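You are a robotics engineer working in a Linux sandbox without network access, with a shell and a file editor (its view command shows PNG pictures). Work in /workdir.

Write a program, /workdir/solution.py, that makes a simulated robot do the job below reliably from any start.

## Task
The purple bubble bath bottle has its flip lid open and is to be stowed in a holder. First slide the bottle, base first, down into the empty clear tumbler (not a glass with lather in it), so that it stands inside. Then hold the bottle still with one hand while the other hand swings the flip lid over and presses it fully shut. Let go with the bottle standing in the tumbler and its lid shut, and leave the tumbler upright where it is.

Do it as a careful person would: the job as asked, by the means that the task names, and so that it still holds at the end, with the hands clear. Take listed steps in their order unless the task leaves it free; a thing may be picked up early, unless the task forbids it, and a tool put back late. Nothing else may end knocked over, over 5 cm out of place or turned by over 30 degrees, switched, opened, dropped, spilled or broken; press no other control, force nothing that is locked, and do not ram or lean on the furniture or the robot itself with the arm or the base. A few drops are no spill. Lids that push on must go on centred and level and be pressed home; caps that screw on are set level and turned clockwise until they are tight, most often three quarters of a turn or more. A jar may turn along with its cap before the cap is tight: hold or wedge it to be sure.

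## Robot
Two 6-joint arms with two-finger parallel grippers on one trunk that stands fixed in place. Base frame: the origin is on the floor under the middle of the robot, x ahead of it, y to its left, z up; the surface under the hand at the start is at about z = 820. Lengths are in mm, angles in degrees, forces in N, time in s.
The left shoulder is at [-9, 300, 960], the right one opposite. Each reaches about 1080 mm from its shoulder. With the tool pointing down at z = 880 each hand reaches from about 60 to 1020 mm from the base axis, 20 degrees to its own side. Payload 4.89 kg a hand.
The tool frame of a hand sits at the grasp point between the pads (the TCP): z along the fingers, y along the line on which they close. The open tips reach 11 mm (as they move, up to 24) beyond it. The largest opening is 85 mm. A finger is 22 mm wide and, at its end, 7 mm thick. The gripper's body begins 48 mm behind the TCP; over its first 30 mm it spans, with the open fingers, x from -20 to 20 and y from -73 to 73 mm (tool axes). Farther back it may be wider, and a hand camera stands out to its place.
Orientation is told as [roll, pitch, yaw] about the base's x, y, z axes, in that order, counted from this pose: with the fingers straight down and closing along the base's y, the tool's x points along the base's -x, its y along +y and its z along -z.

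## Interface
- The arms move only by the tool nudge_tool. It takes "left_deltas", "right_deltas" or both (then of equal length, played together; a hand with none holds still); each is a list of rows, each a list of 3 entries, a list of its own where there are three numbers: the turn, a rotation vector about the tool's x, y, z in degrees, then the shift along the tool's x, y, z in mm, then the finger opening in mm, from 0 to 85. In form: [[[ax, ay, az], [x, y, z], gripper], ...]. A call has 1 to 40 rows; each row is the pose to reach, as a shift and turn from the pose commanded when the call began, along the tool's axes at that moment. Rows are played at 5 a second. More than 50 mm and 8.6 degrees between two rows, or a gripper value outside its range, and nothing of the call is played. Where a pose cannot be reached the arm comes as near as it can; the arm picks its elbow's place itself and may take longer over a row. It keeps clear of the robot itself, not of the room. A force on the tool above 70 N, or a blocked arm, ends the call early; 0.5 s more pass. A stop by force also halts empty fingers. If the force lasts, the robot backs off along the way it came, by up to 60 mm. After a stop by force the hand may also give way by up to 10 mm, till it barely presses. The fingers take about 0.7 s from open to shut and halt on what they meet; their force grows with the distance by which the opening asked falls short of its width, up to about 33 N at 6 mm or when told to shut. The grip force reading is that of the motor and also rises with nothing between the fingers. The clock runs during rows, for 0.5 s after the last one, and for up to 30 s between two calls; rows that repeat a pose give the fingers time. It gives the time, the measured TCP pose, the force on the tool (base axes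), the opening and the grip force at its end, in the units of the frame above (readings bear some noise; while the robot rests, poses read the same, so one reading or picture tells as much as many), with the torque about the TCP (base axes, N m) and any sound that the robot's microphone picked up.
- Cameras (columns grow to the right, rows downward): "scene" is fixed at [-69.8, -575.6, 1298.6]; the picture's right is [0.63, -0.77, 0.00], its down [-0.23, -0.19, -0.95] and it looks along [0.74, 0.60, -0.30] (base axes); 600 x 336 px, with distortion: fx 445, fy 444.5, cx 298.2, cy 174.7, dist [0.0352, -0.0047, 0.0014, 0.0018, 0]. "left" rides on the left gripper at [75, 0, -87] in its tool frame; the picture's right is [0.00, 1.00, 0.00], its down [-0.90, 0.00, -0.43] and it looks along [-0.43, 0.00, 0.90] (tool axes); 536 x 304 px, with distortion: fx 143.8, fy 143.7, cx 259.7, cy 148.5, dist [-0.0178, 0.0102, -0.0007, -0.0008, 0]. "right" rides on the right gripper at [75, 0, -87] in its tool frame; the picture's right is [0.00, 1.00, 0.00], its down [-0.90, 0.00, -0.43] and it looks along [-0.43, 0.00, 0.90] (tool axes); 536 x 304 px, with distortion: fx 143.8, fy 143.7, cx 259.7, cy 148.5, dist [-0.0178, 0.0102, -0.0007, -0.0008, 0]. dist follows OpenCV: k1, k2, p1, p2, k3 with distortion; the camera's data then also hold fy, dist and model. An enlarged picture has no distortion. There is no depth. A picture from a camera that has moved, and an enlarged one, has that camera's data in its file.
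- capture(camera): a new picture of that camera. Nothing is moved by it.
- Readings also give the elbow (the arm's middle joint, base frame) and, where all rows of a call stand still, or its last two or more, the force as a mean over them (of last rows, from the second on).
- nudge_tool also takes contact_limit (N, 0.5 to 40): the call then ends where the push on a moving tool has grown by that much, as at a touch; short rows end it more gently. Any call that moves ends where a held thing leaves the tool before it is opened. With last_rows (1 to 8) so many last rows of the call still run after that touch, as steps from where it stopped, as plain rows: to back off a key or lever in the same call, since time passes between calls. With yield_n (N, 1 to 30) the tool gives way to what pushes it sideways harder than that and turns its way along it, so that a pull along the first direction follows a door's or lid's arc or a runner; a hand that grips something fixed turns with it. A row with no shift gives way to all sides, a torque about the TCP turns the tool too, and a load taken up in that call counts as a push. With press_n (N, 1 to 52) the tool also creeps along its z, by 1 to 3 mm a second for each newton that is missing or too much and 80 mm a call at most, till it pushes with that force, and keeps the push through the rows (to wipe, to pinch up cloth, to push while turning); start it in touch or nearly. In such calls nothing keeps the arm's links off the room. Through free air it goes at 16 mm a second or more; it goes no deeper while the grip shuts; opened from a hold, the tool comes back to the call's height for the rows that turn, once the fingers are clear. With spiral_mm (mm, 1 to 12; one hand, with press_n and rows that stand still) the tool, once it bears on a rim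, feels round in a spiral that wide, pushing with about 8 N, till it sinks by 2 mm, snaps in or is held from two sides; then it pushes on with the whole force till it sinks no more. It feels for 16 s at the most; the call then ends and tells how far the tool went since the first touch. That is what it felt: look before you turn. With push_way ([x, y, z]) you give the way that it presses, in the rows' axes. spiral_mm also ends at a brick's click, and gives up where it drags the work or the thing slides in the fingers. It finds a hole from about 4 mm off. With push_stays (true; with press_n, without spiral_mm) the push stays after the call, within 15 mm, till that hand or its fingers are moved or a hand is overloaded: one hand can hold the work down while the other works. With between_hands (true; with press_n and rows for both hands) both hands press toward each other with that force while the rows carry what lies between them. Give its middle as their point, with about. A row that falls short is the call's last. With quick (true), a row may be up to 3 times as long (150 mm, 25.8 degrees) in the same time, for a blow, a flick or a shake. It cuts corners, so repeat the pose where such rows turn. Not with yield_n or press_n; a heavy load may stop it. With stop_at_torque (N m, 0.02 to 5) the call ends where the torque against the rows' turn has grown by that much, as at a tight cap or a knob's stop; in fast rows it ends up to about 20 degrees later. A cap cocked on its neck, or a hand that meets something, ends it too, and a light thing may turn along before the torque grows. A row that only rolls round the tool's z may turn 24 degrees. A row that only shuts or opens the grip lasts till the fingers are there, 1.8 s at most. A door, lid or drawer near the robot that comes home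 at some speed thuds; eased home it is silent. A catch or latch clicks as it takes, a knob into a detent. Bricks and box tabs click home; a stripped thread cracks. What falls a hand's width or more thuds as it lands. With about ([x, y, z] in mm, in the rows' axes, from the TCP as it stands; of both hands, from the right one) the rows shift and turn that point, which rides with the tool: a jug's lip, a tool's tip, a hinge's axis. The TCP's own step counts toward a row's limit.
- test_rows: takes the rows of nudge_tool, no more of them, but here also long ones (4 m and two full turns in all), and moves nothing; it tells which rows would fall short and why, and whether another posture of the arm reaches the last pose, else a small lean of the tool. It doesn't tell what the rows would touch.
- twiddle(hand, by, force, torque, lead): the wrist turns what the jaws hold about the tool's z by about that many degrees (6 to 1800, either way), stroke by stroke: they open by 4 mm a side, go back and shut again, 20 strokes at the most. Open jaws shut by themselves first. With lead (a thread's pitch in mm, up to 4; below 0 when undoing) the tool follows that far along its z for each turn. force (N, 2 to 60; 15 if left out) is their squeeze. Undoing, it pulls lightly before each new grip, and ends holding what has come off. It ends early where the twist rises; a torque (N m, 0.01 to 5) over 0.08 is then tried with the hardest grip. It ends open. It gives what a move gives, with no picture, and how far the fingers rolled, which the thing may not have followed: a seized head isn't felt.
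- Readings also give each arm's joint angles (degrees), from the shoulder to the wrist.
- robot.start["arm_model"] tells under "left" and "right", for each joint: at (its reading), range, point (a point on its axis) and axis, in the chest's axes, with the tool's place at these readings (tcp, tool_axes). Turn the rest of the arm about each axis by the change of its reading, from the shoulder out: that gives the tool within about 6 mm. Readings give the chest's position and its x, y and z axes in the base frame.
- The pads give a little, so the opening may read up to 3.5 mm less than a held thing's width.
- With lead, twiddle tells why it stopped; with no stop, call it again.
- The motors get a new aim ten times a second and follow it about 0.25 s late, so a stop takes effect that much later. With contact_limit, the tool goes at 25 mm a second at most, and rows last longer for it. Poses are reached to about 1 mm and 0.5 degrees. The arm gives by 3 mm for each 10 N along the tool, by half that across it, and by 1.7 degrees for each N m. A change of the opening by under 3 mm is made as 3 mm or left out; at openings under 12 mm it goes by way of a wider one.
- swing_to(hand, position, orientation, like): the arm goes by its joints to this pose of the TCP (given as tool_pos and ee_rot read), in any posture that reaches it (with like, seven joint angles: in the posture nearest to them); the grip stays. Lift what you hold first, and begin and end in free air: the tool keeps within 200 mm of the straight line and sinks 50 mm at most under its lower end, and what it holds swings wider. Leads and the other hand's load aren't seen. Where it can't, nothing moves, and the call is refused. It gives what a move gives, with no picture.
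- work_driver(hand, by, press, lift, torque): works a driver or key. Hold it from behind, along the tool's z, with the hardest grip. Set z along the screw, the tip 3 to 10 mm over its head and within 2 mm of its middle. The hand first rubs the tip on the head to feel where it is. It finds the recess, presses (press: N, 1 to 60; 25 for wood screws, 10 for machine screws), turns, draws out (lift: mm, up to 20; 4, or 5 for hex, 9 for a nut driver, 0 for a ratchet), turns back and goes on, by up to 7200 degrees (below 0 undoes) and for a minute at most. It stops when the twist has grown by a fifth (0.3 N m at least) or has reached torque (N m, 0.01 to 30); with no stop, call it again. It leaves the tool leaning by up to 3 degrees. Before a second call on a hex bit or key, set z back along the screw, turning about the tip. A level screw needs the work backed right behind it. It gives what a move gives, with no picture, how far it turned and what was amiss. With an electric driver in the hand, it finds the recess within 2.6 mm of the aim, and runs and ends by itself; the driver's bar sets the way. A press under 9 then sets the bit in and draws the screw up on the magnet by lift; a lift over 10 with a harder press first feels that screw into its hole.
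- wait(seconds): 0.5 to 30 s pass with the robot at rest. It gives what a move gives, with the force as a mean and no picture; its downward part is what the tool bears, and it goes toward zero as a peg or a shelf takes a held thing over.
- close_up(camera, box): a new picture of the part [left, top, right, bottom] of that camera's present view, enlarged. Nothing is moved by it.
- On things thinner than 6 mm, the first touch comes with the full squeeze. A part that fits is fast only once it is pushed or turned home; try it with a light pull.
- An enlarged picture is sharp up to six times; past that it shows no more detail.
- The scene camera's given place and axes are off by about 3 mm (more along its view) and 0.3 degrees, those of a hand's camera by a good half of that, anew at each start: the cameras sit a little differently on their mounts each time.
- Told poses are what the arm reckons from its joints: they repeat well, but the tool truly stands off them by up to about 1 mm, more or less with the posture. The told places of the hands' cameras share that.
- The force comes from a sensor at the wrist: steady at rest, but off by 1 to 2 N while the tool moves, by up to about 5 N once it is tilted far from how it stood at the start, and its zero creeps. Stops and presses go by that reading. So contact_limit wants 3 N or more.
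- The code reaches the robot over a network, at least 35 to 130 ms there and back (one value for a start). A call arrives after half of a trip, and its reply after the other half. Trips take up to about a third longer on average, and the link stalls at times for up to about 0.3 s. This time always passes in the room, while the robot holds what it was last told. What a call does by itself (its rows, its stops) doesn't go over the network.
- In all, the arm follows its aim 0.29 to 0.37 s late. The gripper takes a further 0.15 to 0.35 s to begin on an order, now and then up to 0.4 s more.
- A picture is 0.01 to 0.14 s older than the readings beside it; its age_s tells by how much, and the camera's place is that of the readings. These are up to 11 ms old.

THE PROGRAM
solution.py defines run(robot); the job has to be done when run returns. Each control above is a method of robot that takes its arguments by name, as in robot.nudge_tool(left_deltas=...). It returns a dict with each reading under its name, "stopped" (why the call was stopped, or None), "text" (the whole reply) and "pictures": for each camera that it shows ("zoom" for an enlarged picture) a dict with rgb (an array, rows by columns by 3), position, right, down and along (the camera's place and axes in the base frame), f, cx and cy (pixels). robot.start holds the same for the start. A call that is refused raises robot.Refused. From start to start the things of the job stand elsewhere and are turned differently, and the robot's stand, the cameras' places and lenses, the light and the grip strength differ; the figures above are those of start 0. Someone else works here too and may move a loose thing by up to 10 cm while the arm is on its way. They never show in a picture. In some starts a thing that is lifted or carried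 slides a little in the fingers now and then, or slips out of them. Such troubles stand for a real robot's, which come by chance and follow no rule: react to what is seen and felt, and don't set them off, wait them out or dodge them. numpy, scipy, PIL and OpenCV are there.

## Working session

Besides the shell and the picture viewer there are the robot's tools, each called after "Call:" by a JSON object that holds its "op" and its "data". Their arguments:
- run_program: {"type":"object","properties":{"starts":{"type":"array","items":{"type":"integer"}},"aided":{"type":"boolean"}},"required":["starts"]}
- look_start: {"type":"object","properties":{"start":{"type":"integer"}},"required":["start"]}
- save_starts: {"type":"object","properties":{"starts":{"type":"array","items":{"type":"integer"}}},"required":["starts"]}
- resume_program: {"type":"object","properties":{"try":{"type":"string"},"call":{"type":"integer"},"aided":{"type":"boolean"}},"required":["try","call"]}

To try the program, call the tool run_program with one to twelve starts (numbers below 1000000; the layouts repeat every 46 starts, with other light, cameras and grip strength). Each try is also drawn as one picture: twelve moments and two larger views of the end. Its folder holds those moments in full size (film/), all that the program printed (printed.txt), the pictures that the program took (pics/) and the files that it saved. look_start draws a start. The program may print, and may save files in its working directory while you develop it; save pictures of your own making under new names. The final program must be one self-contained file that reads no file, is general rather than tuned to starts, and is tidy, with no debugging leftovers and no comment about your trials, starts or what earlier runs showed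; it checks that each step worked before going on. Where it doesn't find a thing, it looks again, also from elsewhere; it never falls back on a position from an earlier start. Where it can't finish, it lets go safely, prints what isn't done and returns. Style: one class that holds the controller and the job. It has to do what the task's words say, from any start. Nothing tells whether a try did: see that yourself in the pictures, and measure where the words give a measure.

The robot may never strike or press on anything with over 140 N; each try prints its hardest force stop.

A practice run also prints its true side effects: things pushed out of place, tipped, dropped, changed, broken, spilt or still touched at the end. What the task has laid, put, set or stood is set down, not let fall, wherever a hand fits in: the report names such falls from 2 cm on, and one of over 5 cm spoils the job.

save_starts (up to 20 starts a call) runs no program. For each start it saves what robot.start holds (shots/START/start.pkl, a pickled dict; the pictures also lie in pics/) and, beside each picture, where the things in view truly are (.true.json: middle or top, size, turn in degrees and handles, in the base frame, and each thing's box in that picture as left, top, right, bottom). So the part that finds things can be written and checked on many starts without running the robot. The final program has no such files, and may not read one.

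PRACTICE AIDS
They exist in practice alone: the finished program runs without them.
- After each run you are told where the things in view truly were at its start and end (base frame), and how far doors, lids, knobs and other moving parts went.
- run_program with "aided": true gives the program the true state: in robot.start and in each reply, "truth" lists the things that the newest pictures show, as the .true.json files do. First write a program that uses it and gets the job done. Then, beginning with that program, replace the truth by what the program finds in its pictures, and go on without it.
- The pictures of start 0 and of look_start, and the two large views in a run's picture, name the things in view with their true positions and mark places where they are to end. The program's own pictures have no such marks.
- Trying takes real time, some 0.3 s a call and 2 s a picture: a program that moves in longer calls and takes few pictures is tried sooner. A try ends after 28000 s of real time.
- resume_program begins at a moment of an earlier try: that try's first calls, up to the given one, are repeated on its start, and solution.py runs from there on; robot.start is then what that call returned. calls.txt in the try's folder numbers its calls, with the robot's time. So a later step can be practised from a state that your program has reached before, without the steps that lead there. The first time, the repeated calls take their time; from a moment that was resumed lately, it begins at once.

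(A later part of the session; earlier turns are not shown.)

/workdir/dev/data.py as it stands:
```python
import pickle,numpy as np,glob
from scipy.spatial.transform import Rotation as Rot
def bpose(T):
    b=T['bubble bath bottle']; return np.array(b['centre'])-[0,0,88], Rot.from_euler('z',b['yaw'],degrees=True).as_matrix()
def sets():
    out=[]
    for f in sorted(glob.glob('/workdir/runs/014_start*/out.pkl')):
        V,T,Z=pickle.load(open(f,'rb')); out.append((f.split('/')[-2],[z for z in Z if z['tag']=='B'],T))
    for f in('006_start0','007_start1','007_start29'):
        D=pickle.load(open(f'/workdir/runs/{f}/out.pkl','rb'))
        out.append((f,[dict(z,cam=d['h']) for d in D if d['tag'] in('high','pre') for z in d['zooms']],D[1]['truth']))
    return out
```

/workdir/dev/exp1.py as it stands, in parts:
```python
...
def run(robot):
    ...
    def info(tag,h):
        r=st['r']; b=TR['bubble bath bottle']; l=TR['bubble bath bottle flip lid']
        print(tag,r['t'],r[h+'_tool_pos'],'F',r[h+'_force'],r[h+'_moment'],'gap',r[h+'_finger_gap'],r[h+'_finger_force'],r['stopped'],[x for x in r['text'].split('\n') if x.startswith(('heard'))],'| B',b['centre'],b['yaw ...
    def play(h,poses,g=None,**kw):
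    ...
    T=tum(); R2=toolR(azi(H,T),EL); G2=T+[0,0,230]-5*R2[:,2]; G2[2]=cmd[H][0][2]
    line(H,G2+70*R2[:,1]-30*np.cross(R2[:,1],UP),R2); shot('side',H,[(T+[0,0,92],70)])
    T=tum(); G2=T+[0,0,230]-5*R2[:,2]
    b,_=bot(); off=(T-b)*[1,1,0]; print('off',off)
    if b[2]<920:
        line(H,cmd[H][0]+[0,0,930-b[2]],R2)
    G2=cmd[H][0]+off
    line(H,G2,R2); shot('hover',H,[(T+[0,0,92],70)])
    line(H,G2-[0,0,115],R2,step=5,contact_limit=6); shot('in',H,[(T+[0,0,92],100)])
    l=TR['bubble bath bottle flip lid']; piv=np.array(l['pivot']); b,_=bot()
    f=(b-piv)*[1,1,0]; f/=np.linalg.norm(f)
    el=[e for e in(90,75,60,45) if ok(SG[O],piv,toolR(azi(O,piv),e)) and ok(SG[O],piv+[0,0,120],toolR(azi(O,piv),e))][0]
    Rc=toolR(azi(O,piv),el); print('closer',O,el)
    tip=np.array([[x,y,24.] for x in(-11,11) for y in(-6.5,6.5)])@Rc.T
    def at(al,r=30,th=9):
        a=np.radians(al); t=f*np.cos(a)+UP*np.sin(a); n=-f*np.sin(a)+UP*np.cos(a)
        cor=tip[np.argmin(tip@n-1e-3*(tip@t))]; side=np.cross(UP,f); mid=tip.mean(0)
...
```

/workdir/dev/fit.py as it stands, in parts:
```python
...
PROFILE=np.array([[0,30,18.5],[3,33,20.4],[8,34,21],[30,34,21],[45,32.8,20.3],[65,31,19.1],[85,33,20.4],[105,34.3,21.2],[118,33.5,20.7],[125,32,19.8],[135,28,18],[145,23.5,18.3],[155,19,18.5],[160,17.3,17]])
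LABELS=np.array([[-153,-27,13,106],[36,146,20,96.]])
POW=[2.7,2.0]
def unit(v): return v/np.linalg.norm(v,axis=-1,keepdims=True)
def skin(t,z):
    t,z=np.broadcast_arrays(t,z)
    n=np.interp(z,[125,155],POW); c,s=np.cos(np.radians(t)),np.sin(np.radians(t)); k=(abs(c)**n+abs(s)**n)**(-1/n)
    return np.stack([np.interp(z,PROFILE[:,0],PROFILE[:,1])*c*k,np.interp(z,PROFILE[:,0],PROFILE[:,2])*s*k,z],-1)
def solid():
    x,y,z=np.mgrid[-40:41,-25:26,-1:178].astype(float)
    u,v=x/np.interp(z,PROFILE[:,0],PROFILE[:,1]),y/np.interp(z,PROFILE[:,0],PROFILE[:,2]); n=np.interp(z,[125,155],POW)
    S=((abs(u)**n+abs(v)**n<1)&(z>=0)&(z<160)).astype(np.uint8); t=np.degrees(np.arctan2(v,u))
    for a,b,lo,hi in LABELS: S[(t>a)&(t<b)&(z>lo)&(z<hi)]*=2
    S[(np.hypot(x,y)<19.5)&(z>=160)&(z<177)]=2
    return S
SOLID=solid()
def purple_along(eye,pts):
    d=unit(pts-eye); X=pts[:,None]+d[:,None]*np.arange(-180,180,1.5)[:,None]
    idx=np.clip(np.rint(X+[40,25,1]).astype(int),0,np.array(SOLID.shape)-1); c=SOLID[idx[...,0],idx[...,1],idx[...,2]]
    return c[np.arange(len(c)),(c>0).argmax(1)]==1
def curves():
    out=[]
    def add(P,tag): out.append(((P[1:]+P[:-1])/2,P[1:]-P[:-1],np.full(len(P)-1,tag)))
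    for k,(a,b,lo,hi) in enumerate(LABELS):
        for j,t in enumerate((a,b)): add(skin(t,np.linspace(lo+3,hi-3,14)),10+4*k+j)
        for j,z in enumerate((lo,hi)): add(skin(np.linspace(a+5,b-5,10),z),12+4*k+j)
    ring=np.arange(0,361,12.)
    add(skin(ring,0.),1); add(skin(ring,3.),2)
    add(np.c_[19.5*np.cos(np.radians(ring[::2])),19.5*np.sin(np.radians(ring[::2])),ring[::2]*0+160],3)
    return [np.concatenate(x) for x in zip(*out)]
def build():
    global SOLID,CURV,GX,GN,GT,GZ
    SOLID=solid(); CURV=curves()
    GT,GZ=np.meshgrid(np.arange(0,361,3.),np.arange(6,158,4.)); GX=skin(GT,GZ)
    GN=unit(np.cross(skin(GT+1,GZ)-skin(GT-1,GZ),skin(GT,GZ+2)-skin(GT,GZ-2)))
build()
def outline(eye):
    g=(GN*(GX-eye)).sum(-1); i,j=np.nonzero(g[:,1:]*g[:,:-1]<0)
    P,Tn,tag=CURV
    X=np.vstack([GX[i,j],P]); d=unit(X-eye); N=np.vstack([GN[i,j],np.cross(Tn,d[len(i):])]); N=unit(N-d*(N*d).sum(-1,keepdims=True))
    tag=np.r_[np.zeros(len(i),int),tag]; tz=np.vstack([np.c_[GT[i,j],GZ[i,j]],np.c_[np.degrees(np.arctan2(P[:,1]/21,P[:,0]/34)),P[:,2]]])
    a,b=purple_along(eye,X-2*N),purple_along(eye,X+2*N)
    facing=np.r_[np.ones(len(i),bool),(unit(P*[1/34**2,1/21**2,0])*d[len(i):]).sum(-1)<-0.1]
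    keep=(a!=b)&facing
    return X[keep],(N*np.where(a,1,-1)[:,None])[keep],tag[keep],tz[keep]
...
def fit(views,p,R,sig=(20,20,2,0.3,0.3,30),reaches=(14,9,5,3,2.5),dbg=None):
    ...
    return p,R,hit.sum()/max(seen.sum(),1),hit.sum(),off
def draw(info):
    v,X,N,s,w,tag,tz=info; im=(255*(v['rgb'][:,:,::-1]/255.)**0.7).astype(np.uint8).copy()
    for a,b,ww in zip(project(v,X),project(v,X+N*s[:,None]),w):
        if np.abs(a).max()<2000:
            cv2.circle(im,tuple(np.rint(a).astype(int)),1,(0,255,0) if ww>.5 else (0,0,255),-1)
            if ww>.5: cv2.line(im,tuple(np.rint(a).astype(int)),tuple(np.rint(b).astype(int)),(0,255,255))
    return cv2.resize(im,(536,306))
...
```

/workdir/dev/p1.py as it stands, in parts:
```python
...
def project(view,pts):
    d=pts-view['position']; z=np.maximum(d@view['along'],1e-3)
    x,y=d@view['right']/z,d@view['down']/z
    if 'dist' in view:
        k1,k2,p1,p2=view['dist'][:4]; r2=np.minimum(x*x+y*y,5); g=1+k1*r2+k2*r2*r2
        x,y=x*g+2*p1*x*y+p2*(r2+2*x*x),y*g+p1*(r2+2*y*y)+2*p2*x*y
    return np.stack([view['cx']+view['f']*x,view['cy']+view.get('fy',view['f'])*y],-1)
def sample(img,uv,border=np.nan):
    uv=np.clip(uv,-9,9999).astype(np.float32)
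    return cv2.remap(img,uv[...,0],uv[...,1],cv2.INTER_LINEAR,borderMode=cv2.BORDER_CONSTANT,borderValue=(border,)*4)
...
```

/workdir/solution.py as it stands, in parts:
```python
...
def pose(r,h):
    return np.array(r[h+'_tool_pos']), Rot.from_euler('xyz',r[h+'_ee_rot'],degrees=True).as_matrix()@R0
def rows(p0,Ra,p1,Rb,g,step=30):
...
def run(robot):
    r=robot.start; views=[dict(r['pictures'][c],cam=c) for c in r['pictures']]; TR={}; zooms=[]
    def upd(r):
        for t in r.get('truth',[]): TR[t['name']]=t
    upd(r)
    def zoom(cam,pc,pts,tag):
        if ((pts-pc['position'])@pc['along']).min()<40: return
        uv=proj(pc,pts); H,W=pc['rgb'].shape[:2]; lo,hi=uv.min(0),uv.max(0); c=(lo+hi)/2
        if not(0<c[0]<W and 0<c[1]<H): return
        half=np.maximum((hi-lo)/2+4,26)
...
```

View /workdir/view/a.png

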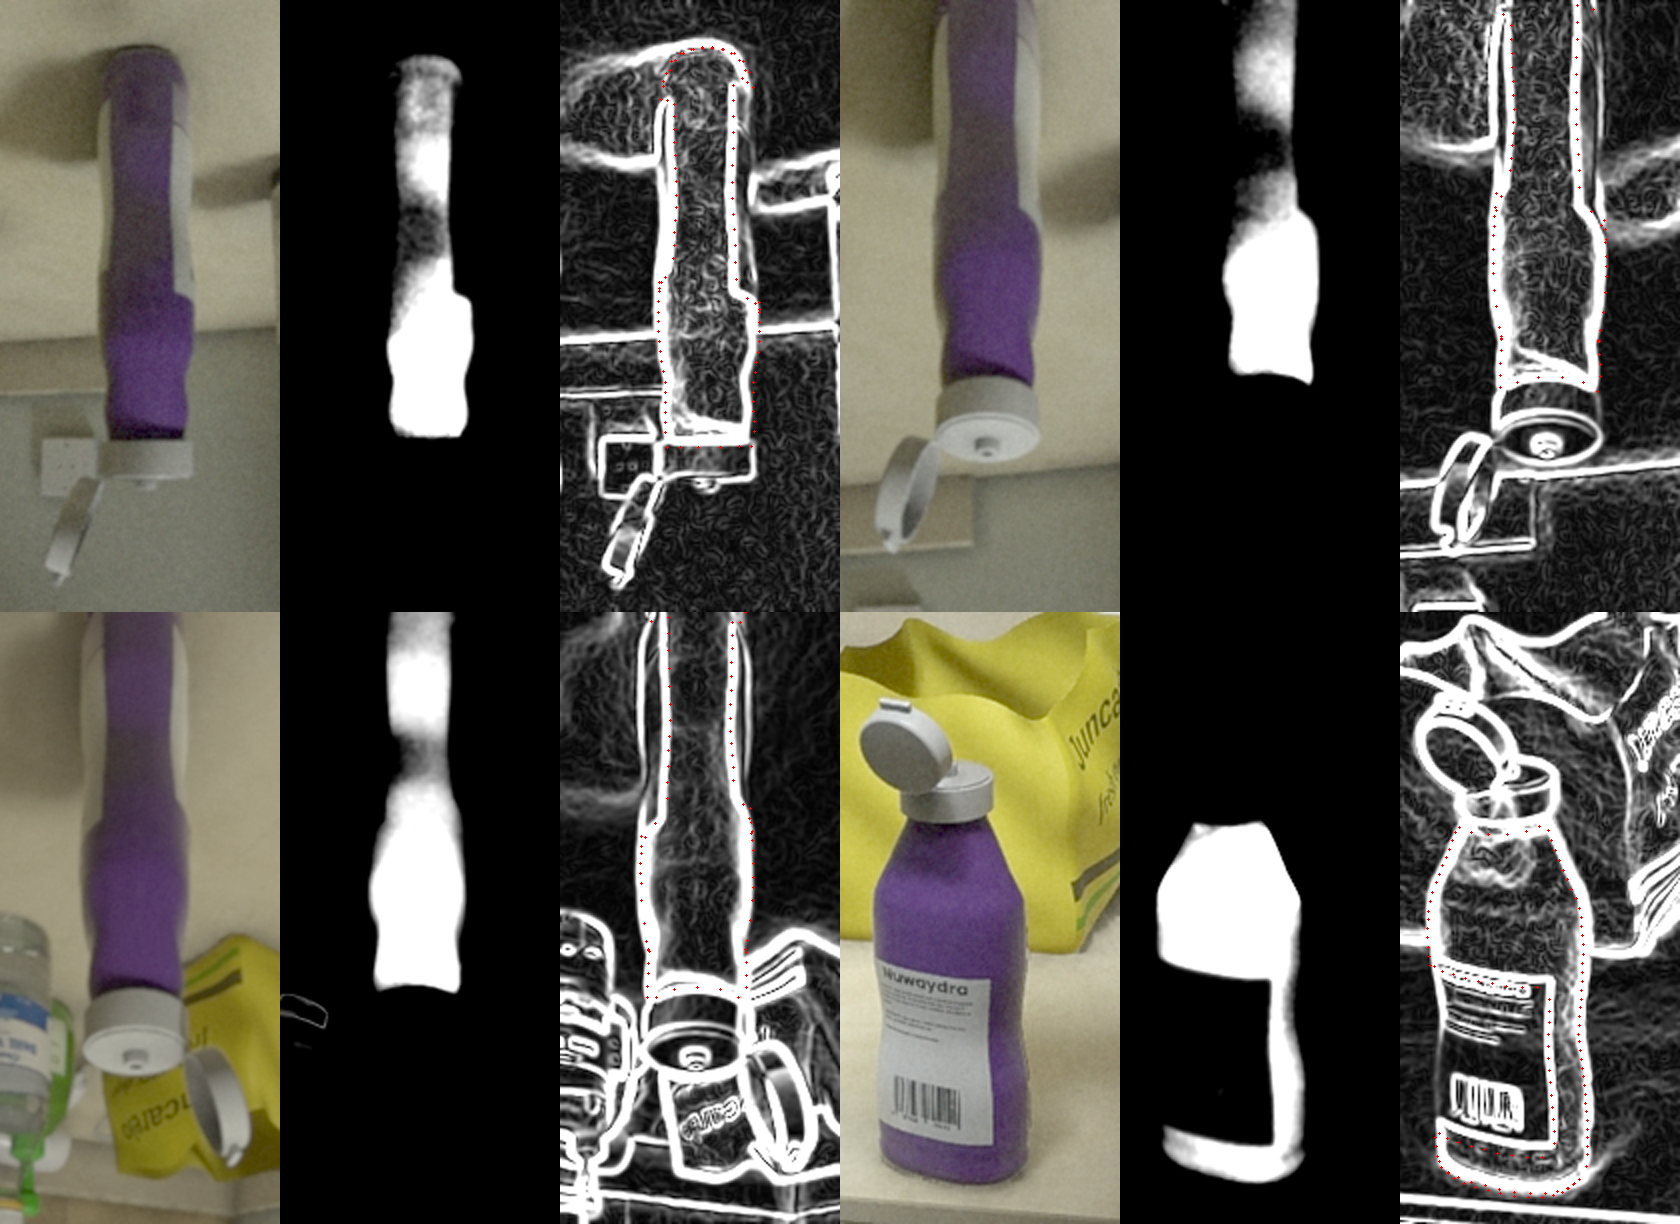

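```bash
cd /workdir/dev && python - <<'E'
s=open('fit.py').read()
a=s.index('def purple_along'); b=s.index('def curves')
s=s[:a]+'''HINGE=np.array([0,19.5,177.]); CAP=[19.5,160.,175.]; LID=[19.75,-1,8.]
def lid_axes(al): return Rot.from_euler('x',-al,degrees=True).as_matrix()
def part_along(eye,pts,al):
    d=unit(pts-eye); X=(pts[:,None]+d[:,None]*np.arange(-180,180,1.5)[:,None]).astype(np.float32)
    idx=np.clip(np.rint(X+[40,25,1]).astype(int),0,np.array(SOLID.shape)-1); c=SOLID[idx[...,0],idx[...,1],idx[...,2]]
    L=(X-HINGE)@lid_axes(al); c[(np.hypot(L[...,0],L[...,1]+19.5)<LID[0])&(L[...,2]>LID[1])&(L[...,2]<LID[2])]=4
    return c[np.arange(len(c)),(c>0).argmax(1)]
def ring(r,z,step=15):
    t=np.radians(np.arange(0,361,step)); return np.c_[r*np.cos(t),r*np.sin(t),0*t+z]
'''+s[b:]
s=s.replace("S[(np.hypot(x,y)<19.5)&(z>=160)&(z<177)]=2","S[(np.hypot(x,y)<CAP[0])&(z>=CAP[1])&(z<=CAP[2])]=3")
a=s.index('def curves'); b=s.index('def build')
s=s[:a]+'''def curves(al):
    out=[]
    def add(P,tag): out.append(((P[1:]+P[:-1])/2,P[1:]-P[:-1],np.full(len(P)-1,tag)))
    for k,(a,b,lo,hi) in enumerate(LABELS):
        for j,t in enumerate((a,b)): add(skin(t,np.linspace(lo+3,hi-3,14)),10+4*k+j)
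        for j,z in enumerate((lo,hi)): add(skin(np.linspace(a+5,b-5,10),z),12+4*k+j)
    add(skin(np.arange(0,361,10.),1.),1)
    add(ring(CAP[0],CAP[1]),3); add(ring(CAP[0],CAP[2]),4)
    for j in (1,2): add(HINGE+(ring(LID[0],LID[j])-[0,19.5,0])@lid_axes(al).T,4+j)
    return [np.concatenate(x) for x in zip(*out)]
'''+s[b:]
s=s.replace("SOLID=solid(); CURV=curves()","SOLID=solid()")
a=s.index('def outline'); b=s.index('def fit')
s=s[:a]+'''def outline(eye,al=110):
    g=(GN*(GX-eye)).sum(-1); i,j=np.nonzero(g[:,1:]*g[:,:-1]<0)
    P,Tn,tag=curves(al)
    X=np.vstack([GX[i,j],P]); d=unit(X-eye); N=np.vstack([GN[i,j],np.cross(Tn,d[len(i):])]); N=unit(N-d*(N*d).sum(-1,keepdims=True))
    tag=np.r_[np.zeros(len(i),int),tag]; tz=np.vstack([np.c_[GT[i,j],GZ[i,j]],np.c_[np.degrees(np.arctan2(P[:,1]/21,P[:,0]/34)),P[:,2]]])
    a,b=part_along(eye,X-1.5*N,al),part_along(eye,X+1.5*N,al)
    facing=(unit(X*[1/34**2,1/21**2,0])*d).sum(-1)<-0.15
    hi,lo=np.maximum(a,b),np.minimum(a,b)
    keep=(a!=b)&np.select([tag==0,tag==1,tag<5,tag<7],[lo==0,lo==0,hi==3,hi==4],(lo==1)&(hi==2)&facing)
    return X[keep],(N*np.where(b==1,-1,1)[:,None])[keep],((a==1)|(b==1))[keep],tag[keep],tz[keep]
def prep(v):
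    rgb=cv2.GaussianBlur(v['rgb'].astype(np.float32),(0,0),0.6 if 'dist' in v else 1.0); r,g,b=rgb.transpose(2,0,1)
    v['purple']=np.clip((np.minimum(1.4*r,b)-g)/(np.maximum(b,g)+10)/0.3,0,1).astype(np.float32)
    v['grey']=np.log(rgb.mean(2)+12).astype(np.float32)
    v['tone']=np.dstack([np.log(rgb+12),v['purple']])
    return v
def response(v,X,N,signed,reach):
    s=np.arange(-reach-5,reach+5.01,0.4)
    prof=sample(v['tone'],project(v,X[:,None]+N[:,None]*s[:,None]))
    seen=np.isfinite(prof).all((1,2)); prof=np.nan_to_num(prof)
    w=max(0.5,reach/12,0.7*np.linalg.norm(X.mean(0)-v['position'])/v['f'])/0.4
    d=ndimage.gaussian_filter1d(prof,w,axis=1,order=1,mode='nearest')*w*2.5
    pur=ndimage.uniform_filter1d(prof[...,3],10,axis=1,mode='nearest'); pin,pout=np.roll(pur,7,1),np.roll(pur,-7,1)
    r=np.where(signed[:,None],(d[...,1]-0.4*d[...,3])*(0.4+0.6*pin)*(1-pout)/0.2,np.sqrt((d[...,:3]**2).mean(-1))*(1-np.maximum(pin,pout))/0.12)
    peak=(r>=np.roll(r,1,1))&(r>np.roll(r,-1,1))&(abs(s)<=reach)&seen[:,None]&(r>0)
    return s,peak*r*r/(1+r*r),seen
'''+s[b:]
a=s.index('def fit'); b=s.index('def draw')
s=s[:a]+'''def fit(views,p,R,sig=(20,20,2,0.3,0.3,30),reaches=(16,10,6,4,3),dbg=None,al=110):
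    p0,R0=p,R; off=np.zeros((len(views),3)); n=6+3*len(views)
    prior=1/np.r_[sig[:3],np.radians(sig[3:]),np.repeat([5 if v['cam']=='scene' else 1.5 for v in views],3)]**2
    for reach in reaches:
        J=[];E=[];seen=[];info=[]
        for k,v in enumerate(views):
            v=dict(v,position=v['position']+off[k])
            X,N,signed,tag,tz=outline((v['position']-p)@R,al)
            if not len(X): continue
            X=X@R.T; N=N@R.T
            s,e,sn=response(v,X+p,N,signed,reach)
            j=np.zeros((len(X),n)); j[:,:3]=N; j[:,3:6]=np.cross(X,N); j[:,6+3*k:9+3*k]=-N
            J.append(j);E.append(e*np.where(signed,1,0.4 if reach>6 else 0.8)[:,None]);seen.append(sn);info.append((v,X+p,N,tag,tz))
        J,E,seen=map(np.concatenate,(J,E,seen)); x=np.zeros(n)
        cur=np.r_[p-p0,Rot.from_matrix(R@R0.T).as_rotvec(),off.ravel()]
        for c in reach*np.geomspace(0.6,0.22,10):
            L=E**2*np.exp(-0.5*((s-(J@x)[:,None])/c)**2); tot=L.sum(1); res=L@s/(tot+1e-9); w=tot/(tot+0.3)/(c*c+1)/2
            H=J.T@(J*w[:,None])+np.diag(prior); x=np.linalg.solve(H,J.T@(w*res)-prior*cur)
        p=p+x[:3]; R=Rot.from_rotvec(x[3:6]).as_matrix()@R; off=off+x[6:].reshape(-1,3)
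    hit=(E*(abs(s-(J@x)[:,None])<1.2)).max(1)
    if dbg is not None:
        k=(E*np.exp(-0.5*((s-(J@x)[:,None])/1.5)**2)).argmax(1); rs=s[k]-J@x; ww=E[np.arange(len(k)),k]; i=0
        for v,X,N,tag,tz in info: dbg.append((v,X,N,rs[i:i+len(X)],ww[i:i+len(X)],tag,tz)); i+=len(X)
    return p,R,hit.sum()/max(seen.sum(),1),hit.sum(),off
'''+s[b:]
open('fit.py','w').write(s)
E
python fit.py
```

```text
Traceback (most recent call last):
  File "/workdir/dev/fit.py", line 22, in <module>
    SOLID=solid()
  File "/workdir/dev/fit.py", line 20, in solid
    S[(np.hypot(x,y)<CAP[0])&(z>=CAP[1])&(z<=CAP[2])]=3
                     ^^^
NameError: name 'CAP' is not defined
```

```bash
cd /workdir/dev && sed -i '/^SOLID=solid()$/d' fit.py && python fit.py
```

```text
014_start10 5 [ 0.6  2.1 -1.8] [ 0.  -0.1  1.7] 0.21 198 flip 0.14 0.52
014_start14 5 [-0.8 -4.9  0.7] [-0.4 -0.3 -0. ] 0.38 314 flip 0.27 0.55
014_start16 3 [ 0.6 -0.9 -0. ] [-0.1 -0.2 -0.7] 0.51 276 flip 0.33 0.37
014_start19 5 [-2.8 -0.7 -0.2] [-0.2 -0.  -0.4] 0.44 379 flip 0.29 0.52
014_start2 5 [ 3.2 -0.8 -0.4] [ 0.  -0.3 -0.7] 0.42 368 flip 0.32 0.51
014_start23 5 [ 2.5 -2.4 -1.3] [ 0.1 -0.2 -2.1] 0.39 332 flip 0.31 0.54
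014_start26 5 [0.4 2.9 2.2] [ 0.2 -0.3  0.7] 0.42 370 flip 0.3 0.57
014_start3 5 [ 0.7 -1.3 -1.3] [-0.2  0.1 -0.5] 0.38 353 flip 0.24 0.55
006_start0 3 [-0.4  0.6  0.7] [-0.  -0.  -0.7] 0.5 210 flip 0.43 0.34
007_start1 3 [ 6.2  1.4 -2.3] [-0.1 -0.  -2. ] 0.5 216 flip 0.32 0.34
007_start29 3 [ 4.2 -1.7 -1.2] [-0.1 -0.  -0.3] 0.46 192 flip 0.35 0.34
```

View /workdir/view/a.png

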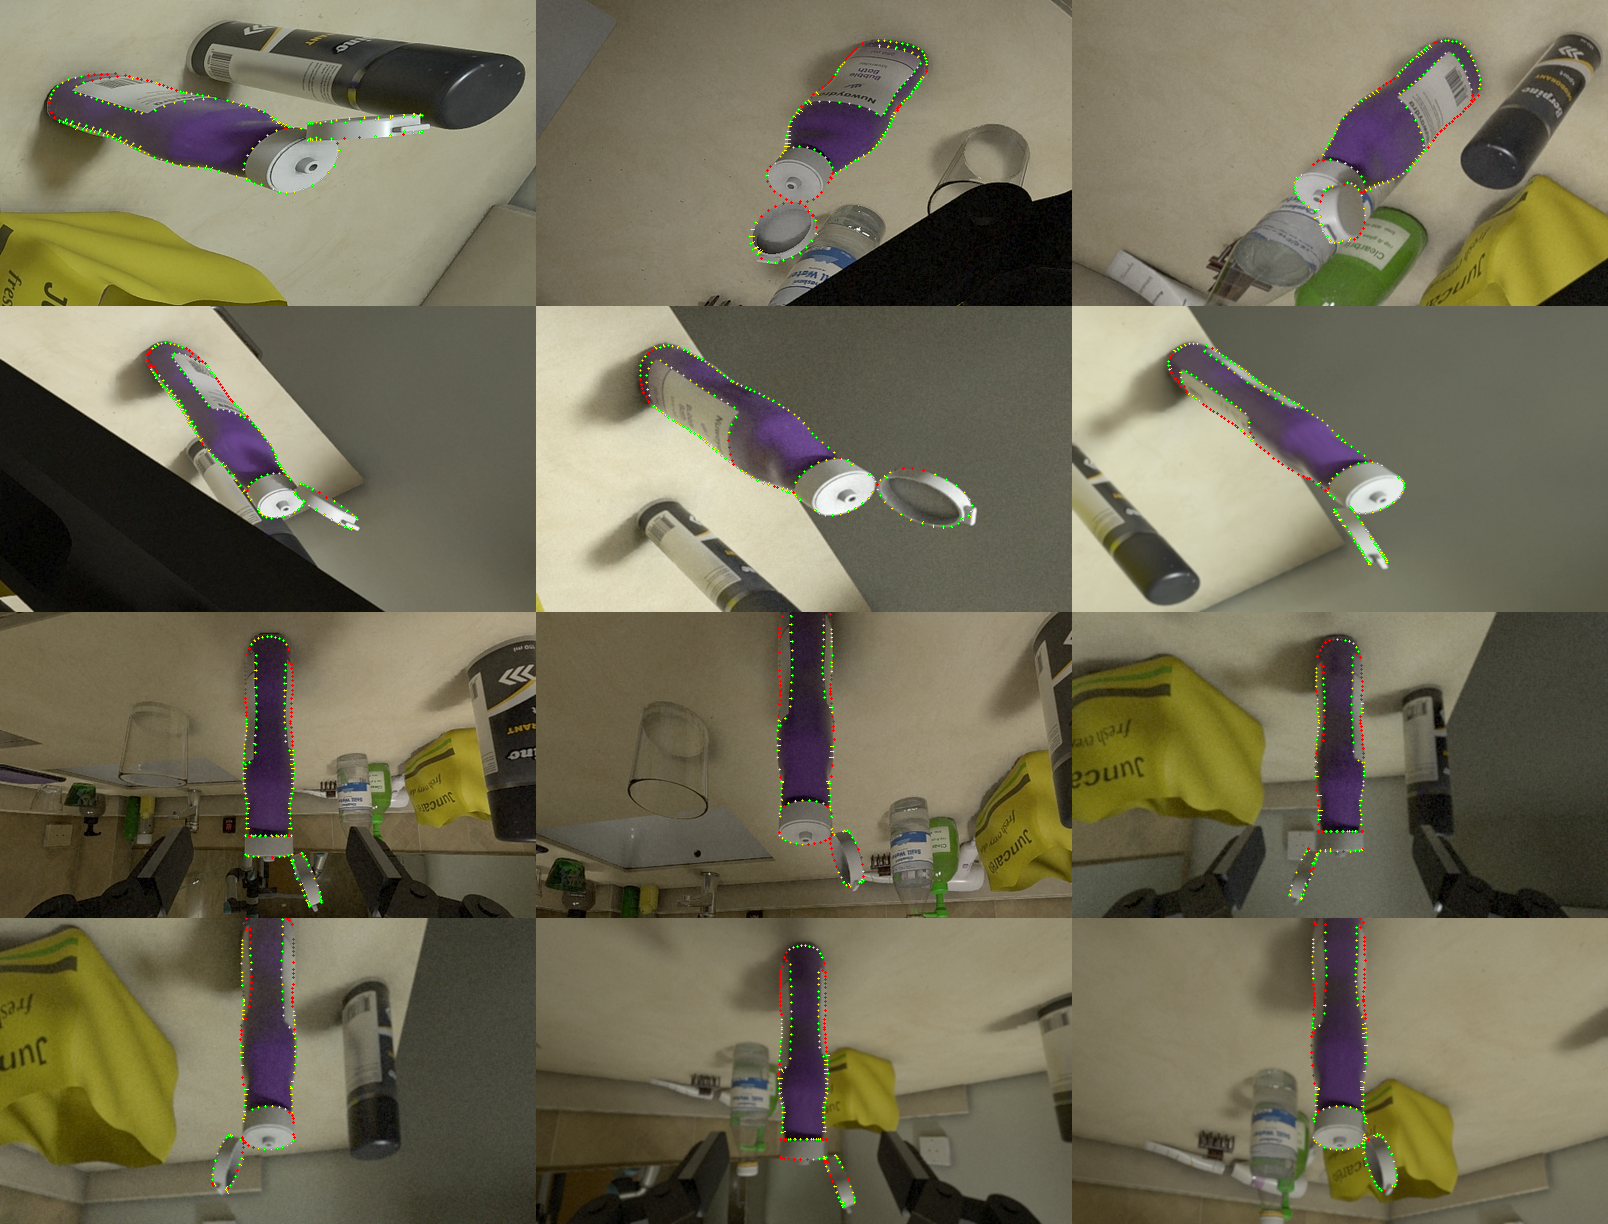

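```bash
cd /workdir/dev && cat > calib.py <<'E'
import fit as F
from fit import *
S=[(n,[prep(z) for z in Z],T) for n,Z,T in sets()]
def getp(): return np.r_[F.PROFILE[:,1],F.PROFILE[:,2],F.LABELS.ravel(),F.POW[0],F.CAP,F.LID]
def setp(x):
    n=len(F.PROFILE); F.PROFILE[:,1]=x[:n]; F.PROFILE[:,2]=x[n:2*n]; F.LABELS[:]=x[2*n:2*n+8].reshape(2,4); F.POW[0]=x[2*n+8]; F.CAP[:]=x[2*n+9:2*n+12]; F.LID[:]=x[2*n+12:]
def rebuild(X,tag,tz):
    Y=X.copy(); t,z=tz.T
    m=tag<=1; Y[m]=F.skin(t[m],z[m])
    for k,(a,b,lo,hi) in enumerate(F.LABELS):
        for j,tt in enumerate((a,b)): m=tag==10+4*k+j; Y[m]=F.skin(tt,z[m])
        for j,zz in enumerate((lo,hi)): m=tag==12+4*k+j; Y[m]=F.skin(t[m],zz)
    for j in(1,2):
        m=tag==2+j; Y[m,:2]=unit(X[m,:2])*F.CAP[0]; Y[m,2]=F.CAP[j]
        m=tag==4+j; L=(X[m]-F.HINGE)@lid_axes(110)+[0,19.5,0]; L[:,:2]=unit(L[:,:2])*F.LID[0]; L[:,2]=F.LID[j]; Y[m]=F.HINGE+(L-[0,19.5,0])@lid_axes(110).T
    return Y
x0=getp(); n=len(F.PROFILE); sg=np.r_[[1.]*2*n,[5,5,4,4]*2,.3,[1.]*6]
for it in range(6):
    D=[];sups=[]
    for name,Z,T in S:
        p,R=bpose(T); p[2]=820; d=[]
        q,Q,sup,nh,off=fit(Z,p,R,sig=(.4,.4,.05,.02,.02,.4),reaches=(8,5,4,4),dbg=d); sups.append(sup)
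        for v,X,N,rs,w,tag,tz in d:
            if w.mean()>0.35: D.append(((X-q)@Q,N@Q,rs,w*min(1,v['f']/np.linalg.norm(q-v['position'])),tag,tz))
    X,N,rs,w,tag,tz=map(np.concatenate,zip(*D)); x=getp(); Y=rebuild(X,tag,tz); J=[]
    for i in range(len(x)):
        y=x.copy(); y[i]+=.01; setp(y); J.append(((rebuild(X,tag,tz)-Y)*N).sum(1)/.01)
    J=np.array(J).T; dx=x*0
    for _ in range(6):
        W=w**2/(1+((rs-J@dx)/1.2)**2)**2/2; dx=np.linalg.solve(J.T@(J*W[:,None])+np.diag(1/sg**2),J.T@(W*rs)-(x-x0)/sg**2)
    setp(x+dx); F.build(); print(it,np.mean(sups).round(3),np.sqrt(np.average(rs**2,weights=W)).round(2))
print(F.PROFILE.round(1).tolist(),F.LABELS.round(1).tolist(),F.POW,np.round(F.CAP,1),np.round(F.LID,1))
E
python calib.py
```

```text
0 0.406 0.83
1 0.471 0.51
2 0.478 0.47
3 0.478 0.47
4 0.479 0.47
5 0.479 0.47
[[0.0, 29.5, 17.2], [3.0, 32.7, 19.7], [8.0, 33.4, 20.9], [30.0, 33.7, 21.2], [45.0, 33.2, 20.6], [65.0, 30.5, 18.7], [85.0, 32.6, 20.1], [105.0, 33.1, 20.1], [118.0, 32.9, 19.7], [125.0, 31.6, 18.9], [135.0, 26.7, 16.2], [145.0, 21.9, 16.9], [155.0, 18.2, 17.7], [160.0, 17.3, 17.0]] [[-152.2, -27.4, 15.9, 105.3], [36.3, 143.4, 20.1, 94.6]] [np.float64(2.53187604869141), 2.0] [ 19.3 160.1 175.3] [19.3 -1.4  8.1]
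```

```bash
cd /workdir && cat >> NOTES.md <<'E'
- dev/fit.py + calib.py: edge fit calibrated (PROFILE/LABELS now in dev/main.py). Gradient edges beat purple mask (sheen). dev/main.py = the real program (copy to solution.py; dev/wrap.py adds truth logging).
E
cat > dev/main.py <<'E'
"""Stand the bubble bath bottle in the clear tumbler, then shut its flip lid with the other hand.

Lengths are in mm and angles in degrees; poses are 4 x 4 matrices in the base frame.
The bottle's own frame has its origin in the middle of its base, x along its broad faces,
y toward the hinge and z up its axis. Solids are arrays of balls, one row (x, y, z, radius) each.
A step that goes wrong raises RuntimeError; the hands are then cleared and the job is taken up anew.
"""
from itertools import product

import cv2
import numpy as np
from numpy.linalg import inv, norm
from scipy import ndimage
from scipy.spatial import cKDTree
from scipy.spatial.distance import cdist
from scipy.spatial.transform import Rotation

UP = np.array([0.0, 0.0, 1.0])
COUNTER = 820.0

# Robot
SIDE = {"left": 1, "right": -1}
OTHER = {"left": "right", "right": "left"}
CAMERAS = ("left", "right", "scene")
ARM_BASE = np.array([60.0, 420.0, 960.0])
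UPPER_ARM, FOREARM, WRIST_ASIDE, WRIST, TOOL = 425.0, 392.0, 134.0, 100.0, 242.0
JOINT_LOW = np.array([-160, -88, 18, -58, 18, -165])
JOINT_HIGH = np.array([160, 105, 156, 265, 162, 165])
LENS_IN_TOOL = np.array([75.0, 0.0, -87.0])
OPEN, SHUT = 85.0, 0.0
# Places to look from and to wait at: x, distance to the hand's own side, z, dip of the fingers
SURVEY = ((360, 320, 1250, 90), (420, 190, 1250, 90), (520, 320, 1250, 85), (550, 180, 1250, 76),
          (620, 310, 1240, 68), (700, 150, 1230, 64), (720, 260, 1230, 60))
PARK = (330, 420, 1300, 90)

# Bottle: height, half width and half thickness; labels: from and to which angle and height
PROFILE = np.array([(0, 29.5, 17.5), (3, 32.7, 19.9), (8, 33.5, 20.9), (30, 33.7, 21.1), (45, 33.1, 20.6),
                    (65, 30.5, 18.7), (85, 32.6, 20.1), (105, 33.3, 20.3), (118, 32.9, 19.8),
                    (125, 31.6, 18.9), (135, 26.7, 16.5), (145, 21.9, 16.9), (155, 18.2, 17.5), (160, 17.3, 17)])
LABELS = ((-152.4, -27.6, 15.9, 105.3), (36.4, 143.6, 20.1, 94.6))
CAP_RADIUS, CAP_FOOT, CAP_TOP = 19.3, 160.0, 175.3
HINGE = np.array([0.0, 19.5, 177.0])
LID_UNDER, LID_TOP, LID_AJAR = -1.4, 8.1, 110.0
NOTHING, PURPLE, LABEL, CAP, LID = range(5)
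GRIP_HEIGHT = 105.0

# Tumbler
RIM_HEIGHT, RIM_RADIUS = COUNTER + 91.5, 38.3
SEATED = COUNTER + 38.0

PLAIN_EDGE, PURPLE_EDGE, DARK_LINE = range(3)
MATCHED = 0.25


def unit(vectors):
    return vectors / norm(vectors, axis=-1, keepdims=True)


def rigid(shift=(0, 0, 0), turn=(0, 0, 0)):
    """The pose with this shift and this rotation vector."""
    pose = np.eye(4)
    pose[:3, :3] = Rotation.from_rotvec(np.radians(turn)).as_matrix()
    pose[:3, 3] = shift
    return pose


def turn_of(pose):
    return Rotation.from_matrix(pose[:3, :3]).as_rotvec(degrees=True)


def heading(vector):
    return np.degrees(np.arctan2(vector[1], vector[0]))


def wrapped(angle):
    return (angle + 180) % 360 - 180


def placed(pose, points):
    """Points or balls, carried from the pose's frame into its parent's."""
    points = np.array(points, float)
    points[..., :3] = points[..., :3] @ pose[:3, :3].T + pose[:3, 3]
    return points


def balls(points, radius):
    points = np.reshape(points, (-1, 3))
    return np.c_[points, np.full(len(points), radius)]


def ring(radius, height, count):
    angles = np.linspace(0, 2 * np.pi, count)
    return np.c_[radius * np.cos(angles), radius * np.sin(angles), np.full(count, height)]


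def distance(some, others):
    return (cdist(some[:, :3], others[:, :3]) - some[:, 3:] - others[:, 3]).min()


def pointing(place, bearing, dip, roll=0):
    """Tool pose whose fingers point along a bearing and dip below the level, camera underneath."""
    return rigid(place, bearing * UP) @ rigid(turn=(0, 90 + dip, 0)) @ rigid(turn=roll * UP)


class BottleStower:
    def __init__(self, robot):
        self.robot = robot
        self.state = robot.start
        self.clicked = False
        self.opening = dict.fromkeys(SIDE, OPEN)
        self.hand_solids = {}
        self.build_bottle()
        self.lenses = {camera: self.picture(camera) for camera in CAMERAS}
        self.lens_poses = {hand: self.where(hand) for hand in SIDE}
        self.clutter = None
        self.bottle = None
        self.lid_angle = LID_AJAR
        self.rim = None
        self.holder = None
        self.grip = None
        self.picked_at = None

    # ------------------------------------------------------------------ shapes

    @staticmethod
    def section(height):
        """Half width, half thickness and squareness of the bottle's oval section."""
        return (np.interp(height, PROFILE[:, 0], PROFILE[:, 1]), np.interp(height, PROFILE[:, 0], PROFILE[:, 2]),
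                np.interp(height, (125, 155), (2.53, 2)))

    def skin(self, angle, height):
        angle, height = np.broadcast_arrays(np.radians(angle), height)
        wide, thick, power = self.section(height)
        scale = (abs(np.cos(angle)) ** power + abs(np.sin(angle)) ** power) ** (-1 / power)
        return np.stack([wide * np.cos(angle) * scale, thick * np.sin(angle) * scale, height], -1)

    @staticmethod
    def lid_frame(angle):
        """The lid's middle and axes in the bottle's frame."""
        return rigid(HINGE, (-angle, 0, 0)) @ rigid((0, -HINGE[1], 0))

    def build_bottle(self):
        """The bottle as a grid of parts, as a surface with normals, and as the curves drawn on it."""
        x, y, z = np.ogrid[-40:41, -25:26, -1:178]
        wide, thick, power = self.section(z)
        body = (abs(x / wide) ** power + abs(y / thick) ** power < 1) & (z >= 0) & (z < CAP_FOOT)
        around = np.degrees(np.arctan2(y / thick, x / wide))
        self.parts = (body * PURPLE).astype(np.uint8)
        self.parts[(np.hypot(x, y) < CAP_RADIUS) & (z >= CAP_FOOT) & (z <= CAP_TOP)] = CAP
        self.curves = [(self.skin(np.arange(0, 361, 10), 1), PURPLE),
                       (ring(CAP_RADIUS, CAP_FOOT, 25), CAP), (ring(CAP_RADIUS, CAP_TOP, 25), CAP)]
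        for first, last, low, high in LABELS:
            self.parts[body & (around > first) & (around < last) & (z > low) & (z < high)] = LABEL
            self.curves += [(self.skin(angle, np.linspace(low + 3, high - 3, 14)), LABEL) for angle in (first, last)]
            self.curves += [(self.skin(np.linspace(first + 5, last - 5, 10), level), LABEL) for level in (low, high)]
        angle, height = np.meshgrid(np.arange(0, 361, 3), np.arange(6, 158, 4))
        self.surface = self.skin(angle, height)
        self.normals = unit(np.cross(self.skin(angle + 1, height) - self.skin(angle - 1, height),
                                     self.skin(angle, height + 2) - self.skin(angle, height - 2)))

    def bottle_solid(self, pose):
        lid = np.vstack([ring(CAP_RADIUS - 3, 3.5, 12), [(0, 0, 3.5), (0, -20, 3.5)]])
        return placed(pose, np.vstack([balls(self.surface[::3, ::10], 1), balls(ring(CAP_RADIUS - 8, 168, 7), 8),
                                       placed(self.lid_frame(self.lid_angle), balls(lid, 5))]))

    def tumbler_solid(self):
        walls = [ring(RIM_RADIUS - 5, -depth, 19) for depth in range(5, 90, 16)]
        return balls(np.vstack(walls) + self.rim[:3], 6)

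    def hand_solid(self, opening):
        """The gripper and its camera in the tool frame, as boxes filled with balls."""
        opening = round(opening)
        if opening not in self.hand_solids:
            half, span = opening / 2, 62 + 13 * opening / OPEN
            tip = 11 + 13 * np.sqrt(max(0.0, 1 - (opening / OPEN) ** 2))
            boxes = [((-20, -span, -94), (20, span, -48)), ((-38, -38, -240), (38, 38, -85)),
                     ((-55, -18, -114), (-31, 18, -78)), ((35, -14, -115), (99, 14, -78))]
            for side in (1, -1):
                boxes += [((-11, side * half, tip - 37), (11, side * (half + 13), tip)),
                          ((-17, side * half, tip - 72), (17, side * (half + span + 20) / 2, tip - 37))]
            filled = []
            for corners in boxes:
                low, high = np.min(corners, 0), np.max(corners, 0)
                radius = (high - low).min() / 2
                counts = np.ceil((high - low - 2 * radius) / (1.4 * radius) - 0.01).astype(int) + 1
                filled.append(balls(list(product(*map(np.linspace, low + radius, high - radius, counts))), radius))
            self.hand_solids[opening] = np.vstack(filled)
        return self.hand_solids[opening]

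    def arm_solid(self, hand, pose, opening, strict=True):
        """The whole arm, elbow up, with its tool at this pose; if strict, None where it is out of reach."""
        side, fingers, base = SIDE[hand], pose[:3, 2], self.base(hand)
        wrist = pose[:3, 3] - TOOL * fingers
        offset = wrist - base
        swing = np.arctan2(offset[1], offset[0]) + side * np.arcsin(min(1, WRIST_ASIDE / norm(offset[:2])))
        ahead = np.array([np.cos(swing), np.sin(swing), 0])
        inward = side * np.array([ahead[1], -ahead[0], 0])
        link = unit(side * np.cross(inward, fingers))
        out, up = (offset - WRIST * link) @ ahead, (offset - WRIST * link)[2]
        bend = np.arccos(np.clip((out ** 2 + up ** 2 - UPPER_ARM ** 2 - FOREARM ** 2)
                                 / (2 * UPPER_ARM * FOREARM), -1, 1))
        lean = np.arctan2(out, up) - np.arctan2(FOREARM * np.sin(bend), UPPER_ARM + FOREARM * np.cos(bend))
        joints = np.degrees([swing, lean, bend, lean + bend + np.pi / 2 - np.arctan2(link @ ahead, link[2]),
                             np.arccos(np.clip(fingers @ inward, -1, 1)),
                             np.arctan2(link @ pose[:3, 1], -link @ pose[:3, 0])])
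        joints[3] = wrapped(joints[3] - 103) + 103
        if strict and (norm(offset[:2]) < 180 or (joints < JOINT_LOW).any() or (joints > JOINT_HIGH).any()):
            return None
        elbow = base + UPPER_ARM * (ahead * np.sin(lean) + UP * np.cos(lean))
        knee = wrist - WRIST * link
        return np.vstack([placed(pose, self.hand_solid(opening)),
                          balls(np.linspace(base, elbow, 7) + WRIST_ASIDE * inward, 62),
                          balls(np.linspace(elbow, knee - WRIST_ASIDE * inward, 8), 50),
                          balls([knee - WRIST_ASIDE / 2 * inward, knee, (knee + wrist) / 2, wrist], 52)])

    def arm_now(self, hand):
        """The arm as it stands, with what it carries."""
        arm = self.arm_solid(hand, self.where(hand), min(self.gap(hand), OPEN), strict=False)
        return np.vstack([arm, self.bottle_solid(self.bottle)]) if hand == self.holder else arm

    @staticmethod
    def base(hand):
        return ARM_BASE * (1, SIDE[hand], 1)

    # ------------------------------------------------------------------ moving

    def where(self, hand):
        pose = rigid(self.state[hand + "_tool_pos"])
        angles = Rotation.from_euler("xyz", self.state[hand + "_ee_rot"], degrees=True)
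        pose[:3, :3] = angles.as_matrix() @ np.diag([-1, 1, -1])
        return pose

    def gap(self, hand):
        return self.state[hand + "_finger_gap"]

    def nudge(self, hand, steps, **options):
        """Play poses given in the tool's present frame; returns why the call stopped early, if it did."""
        rows = [[turn_of(step).tolist(), step[:3, 3].tolist(), self.opening[hand]] for step in steps]
        self.state = self.robot.nudge_tool(**{hand + "_deltas": rows}, **options)
        self.clicked |= any(line.startswith("heard") and "click" in line for line in self.state["text"].split("\n"))
        if hand == self.holder:
            self.bottle = self.where(hand) @ inv(self.grip)
        return self.state["stopped"]

    def play(self, hand, poses, **options):
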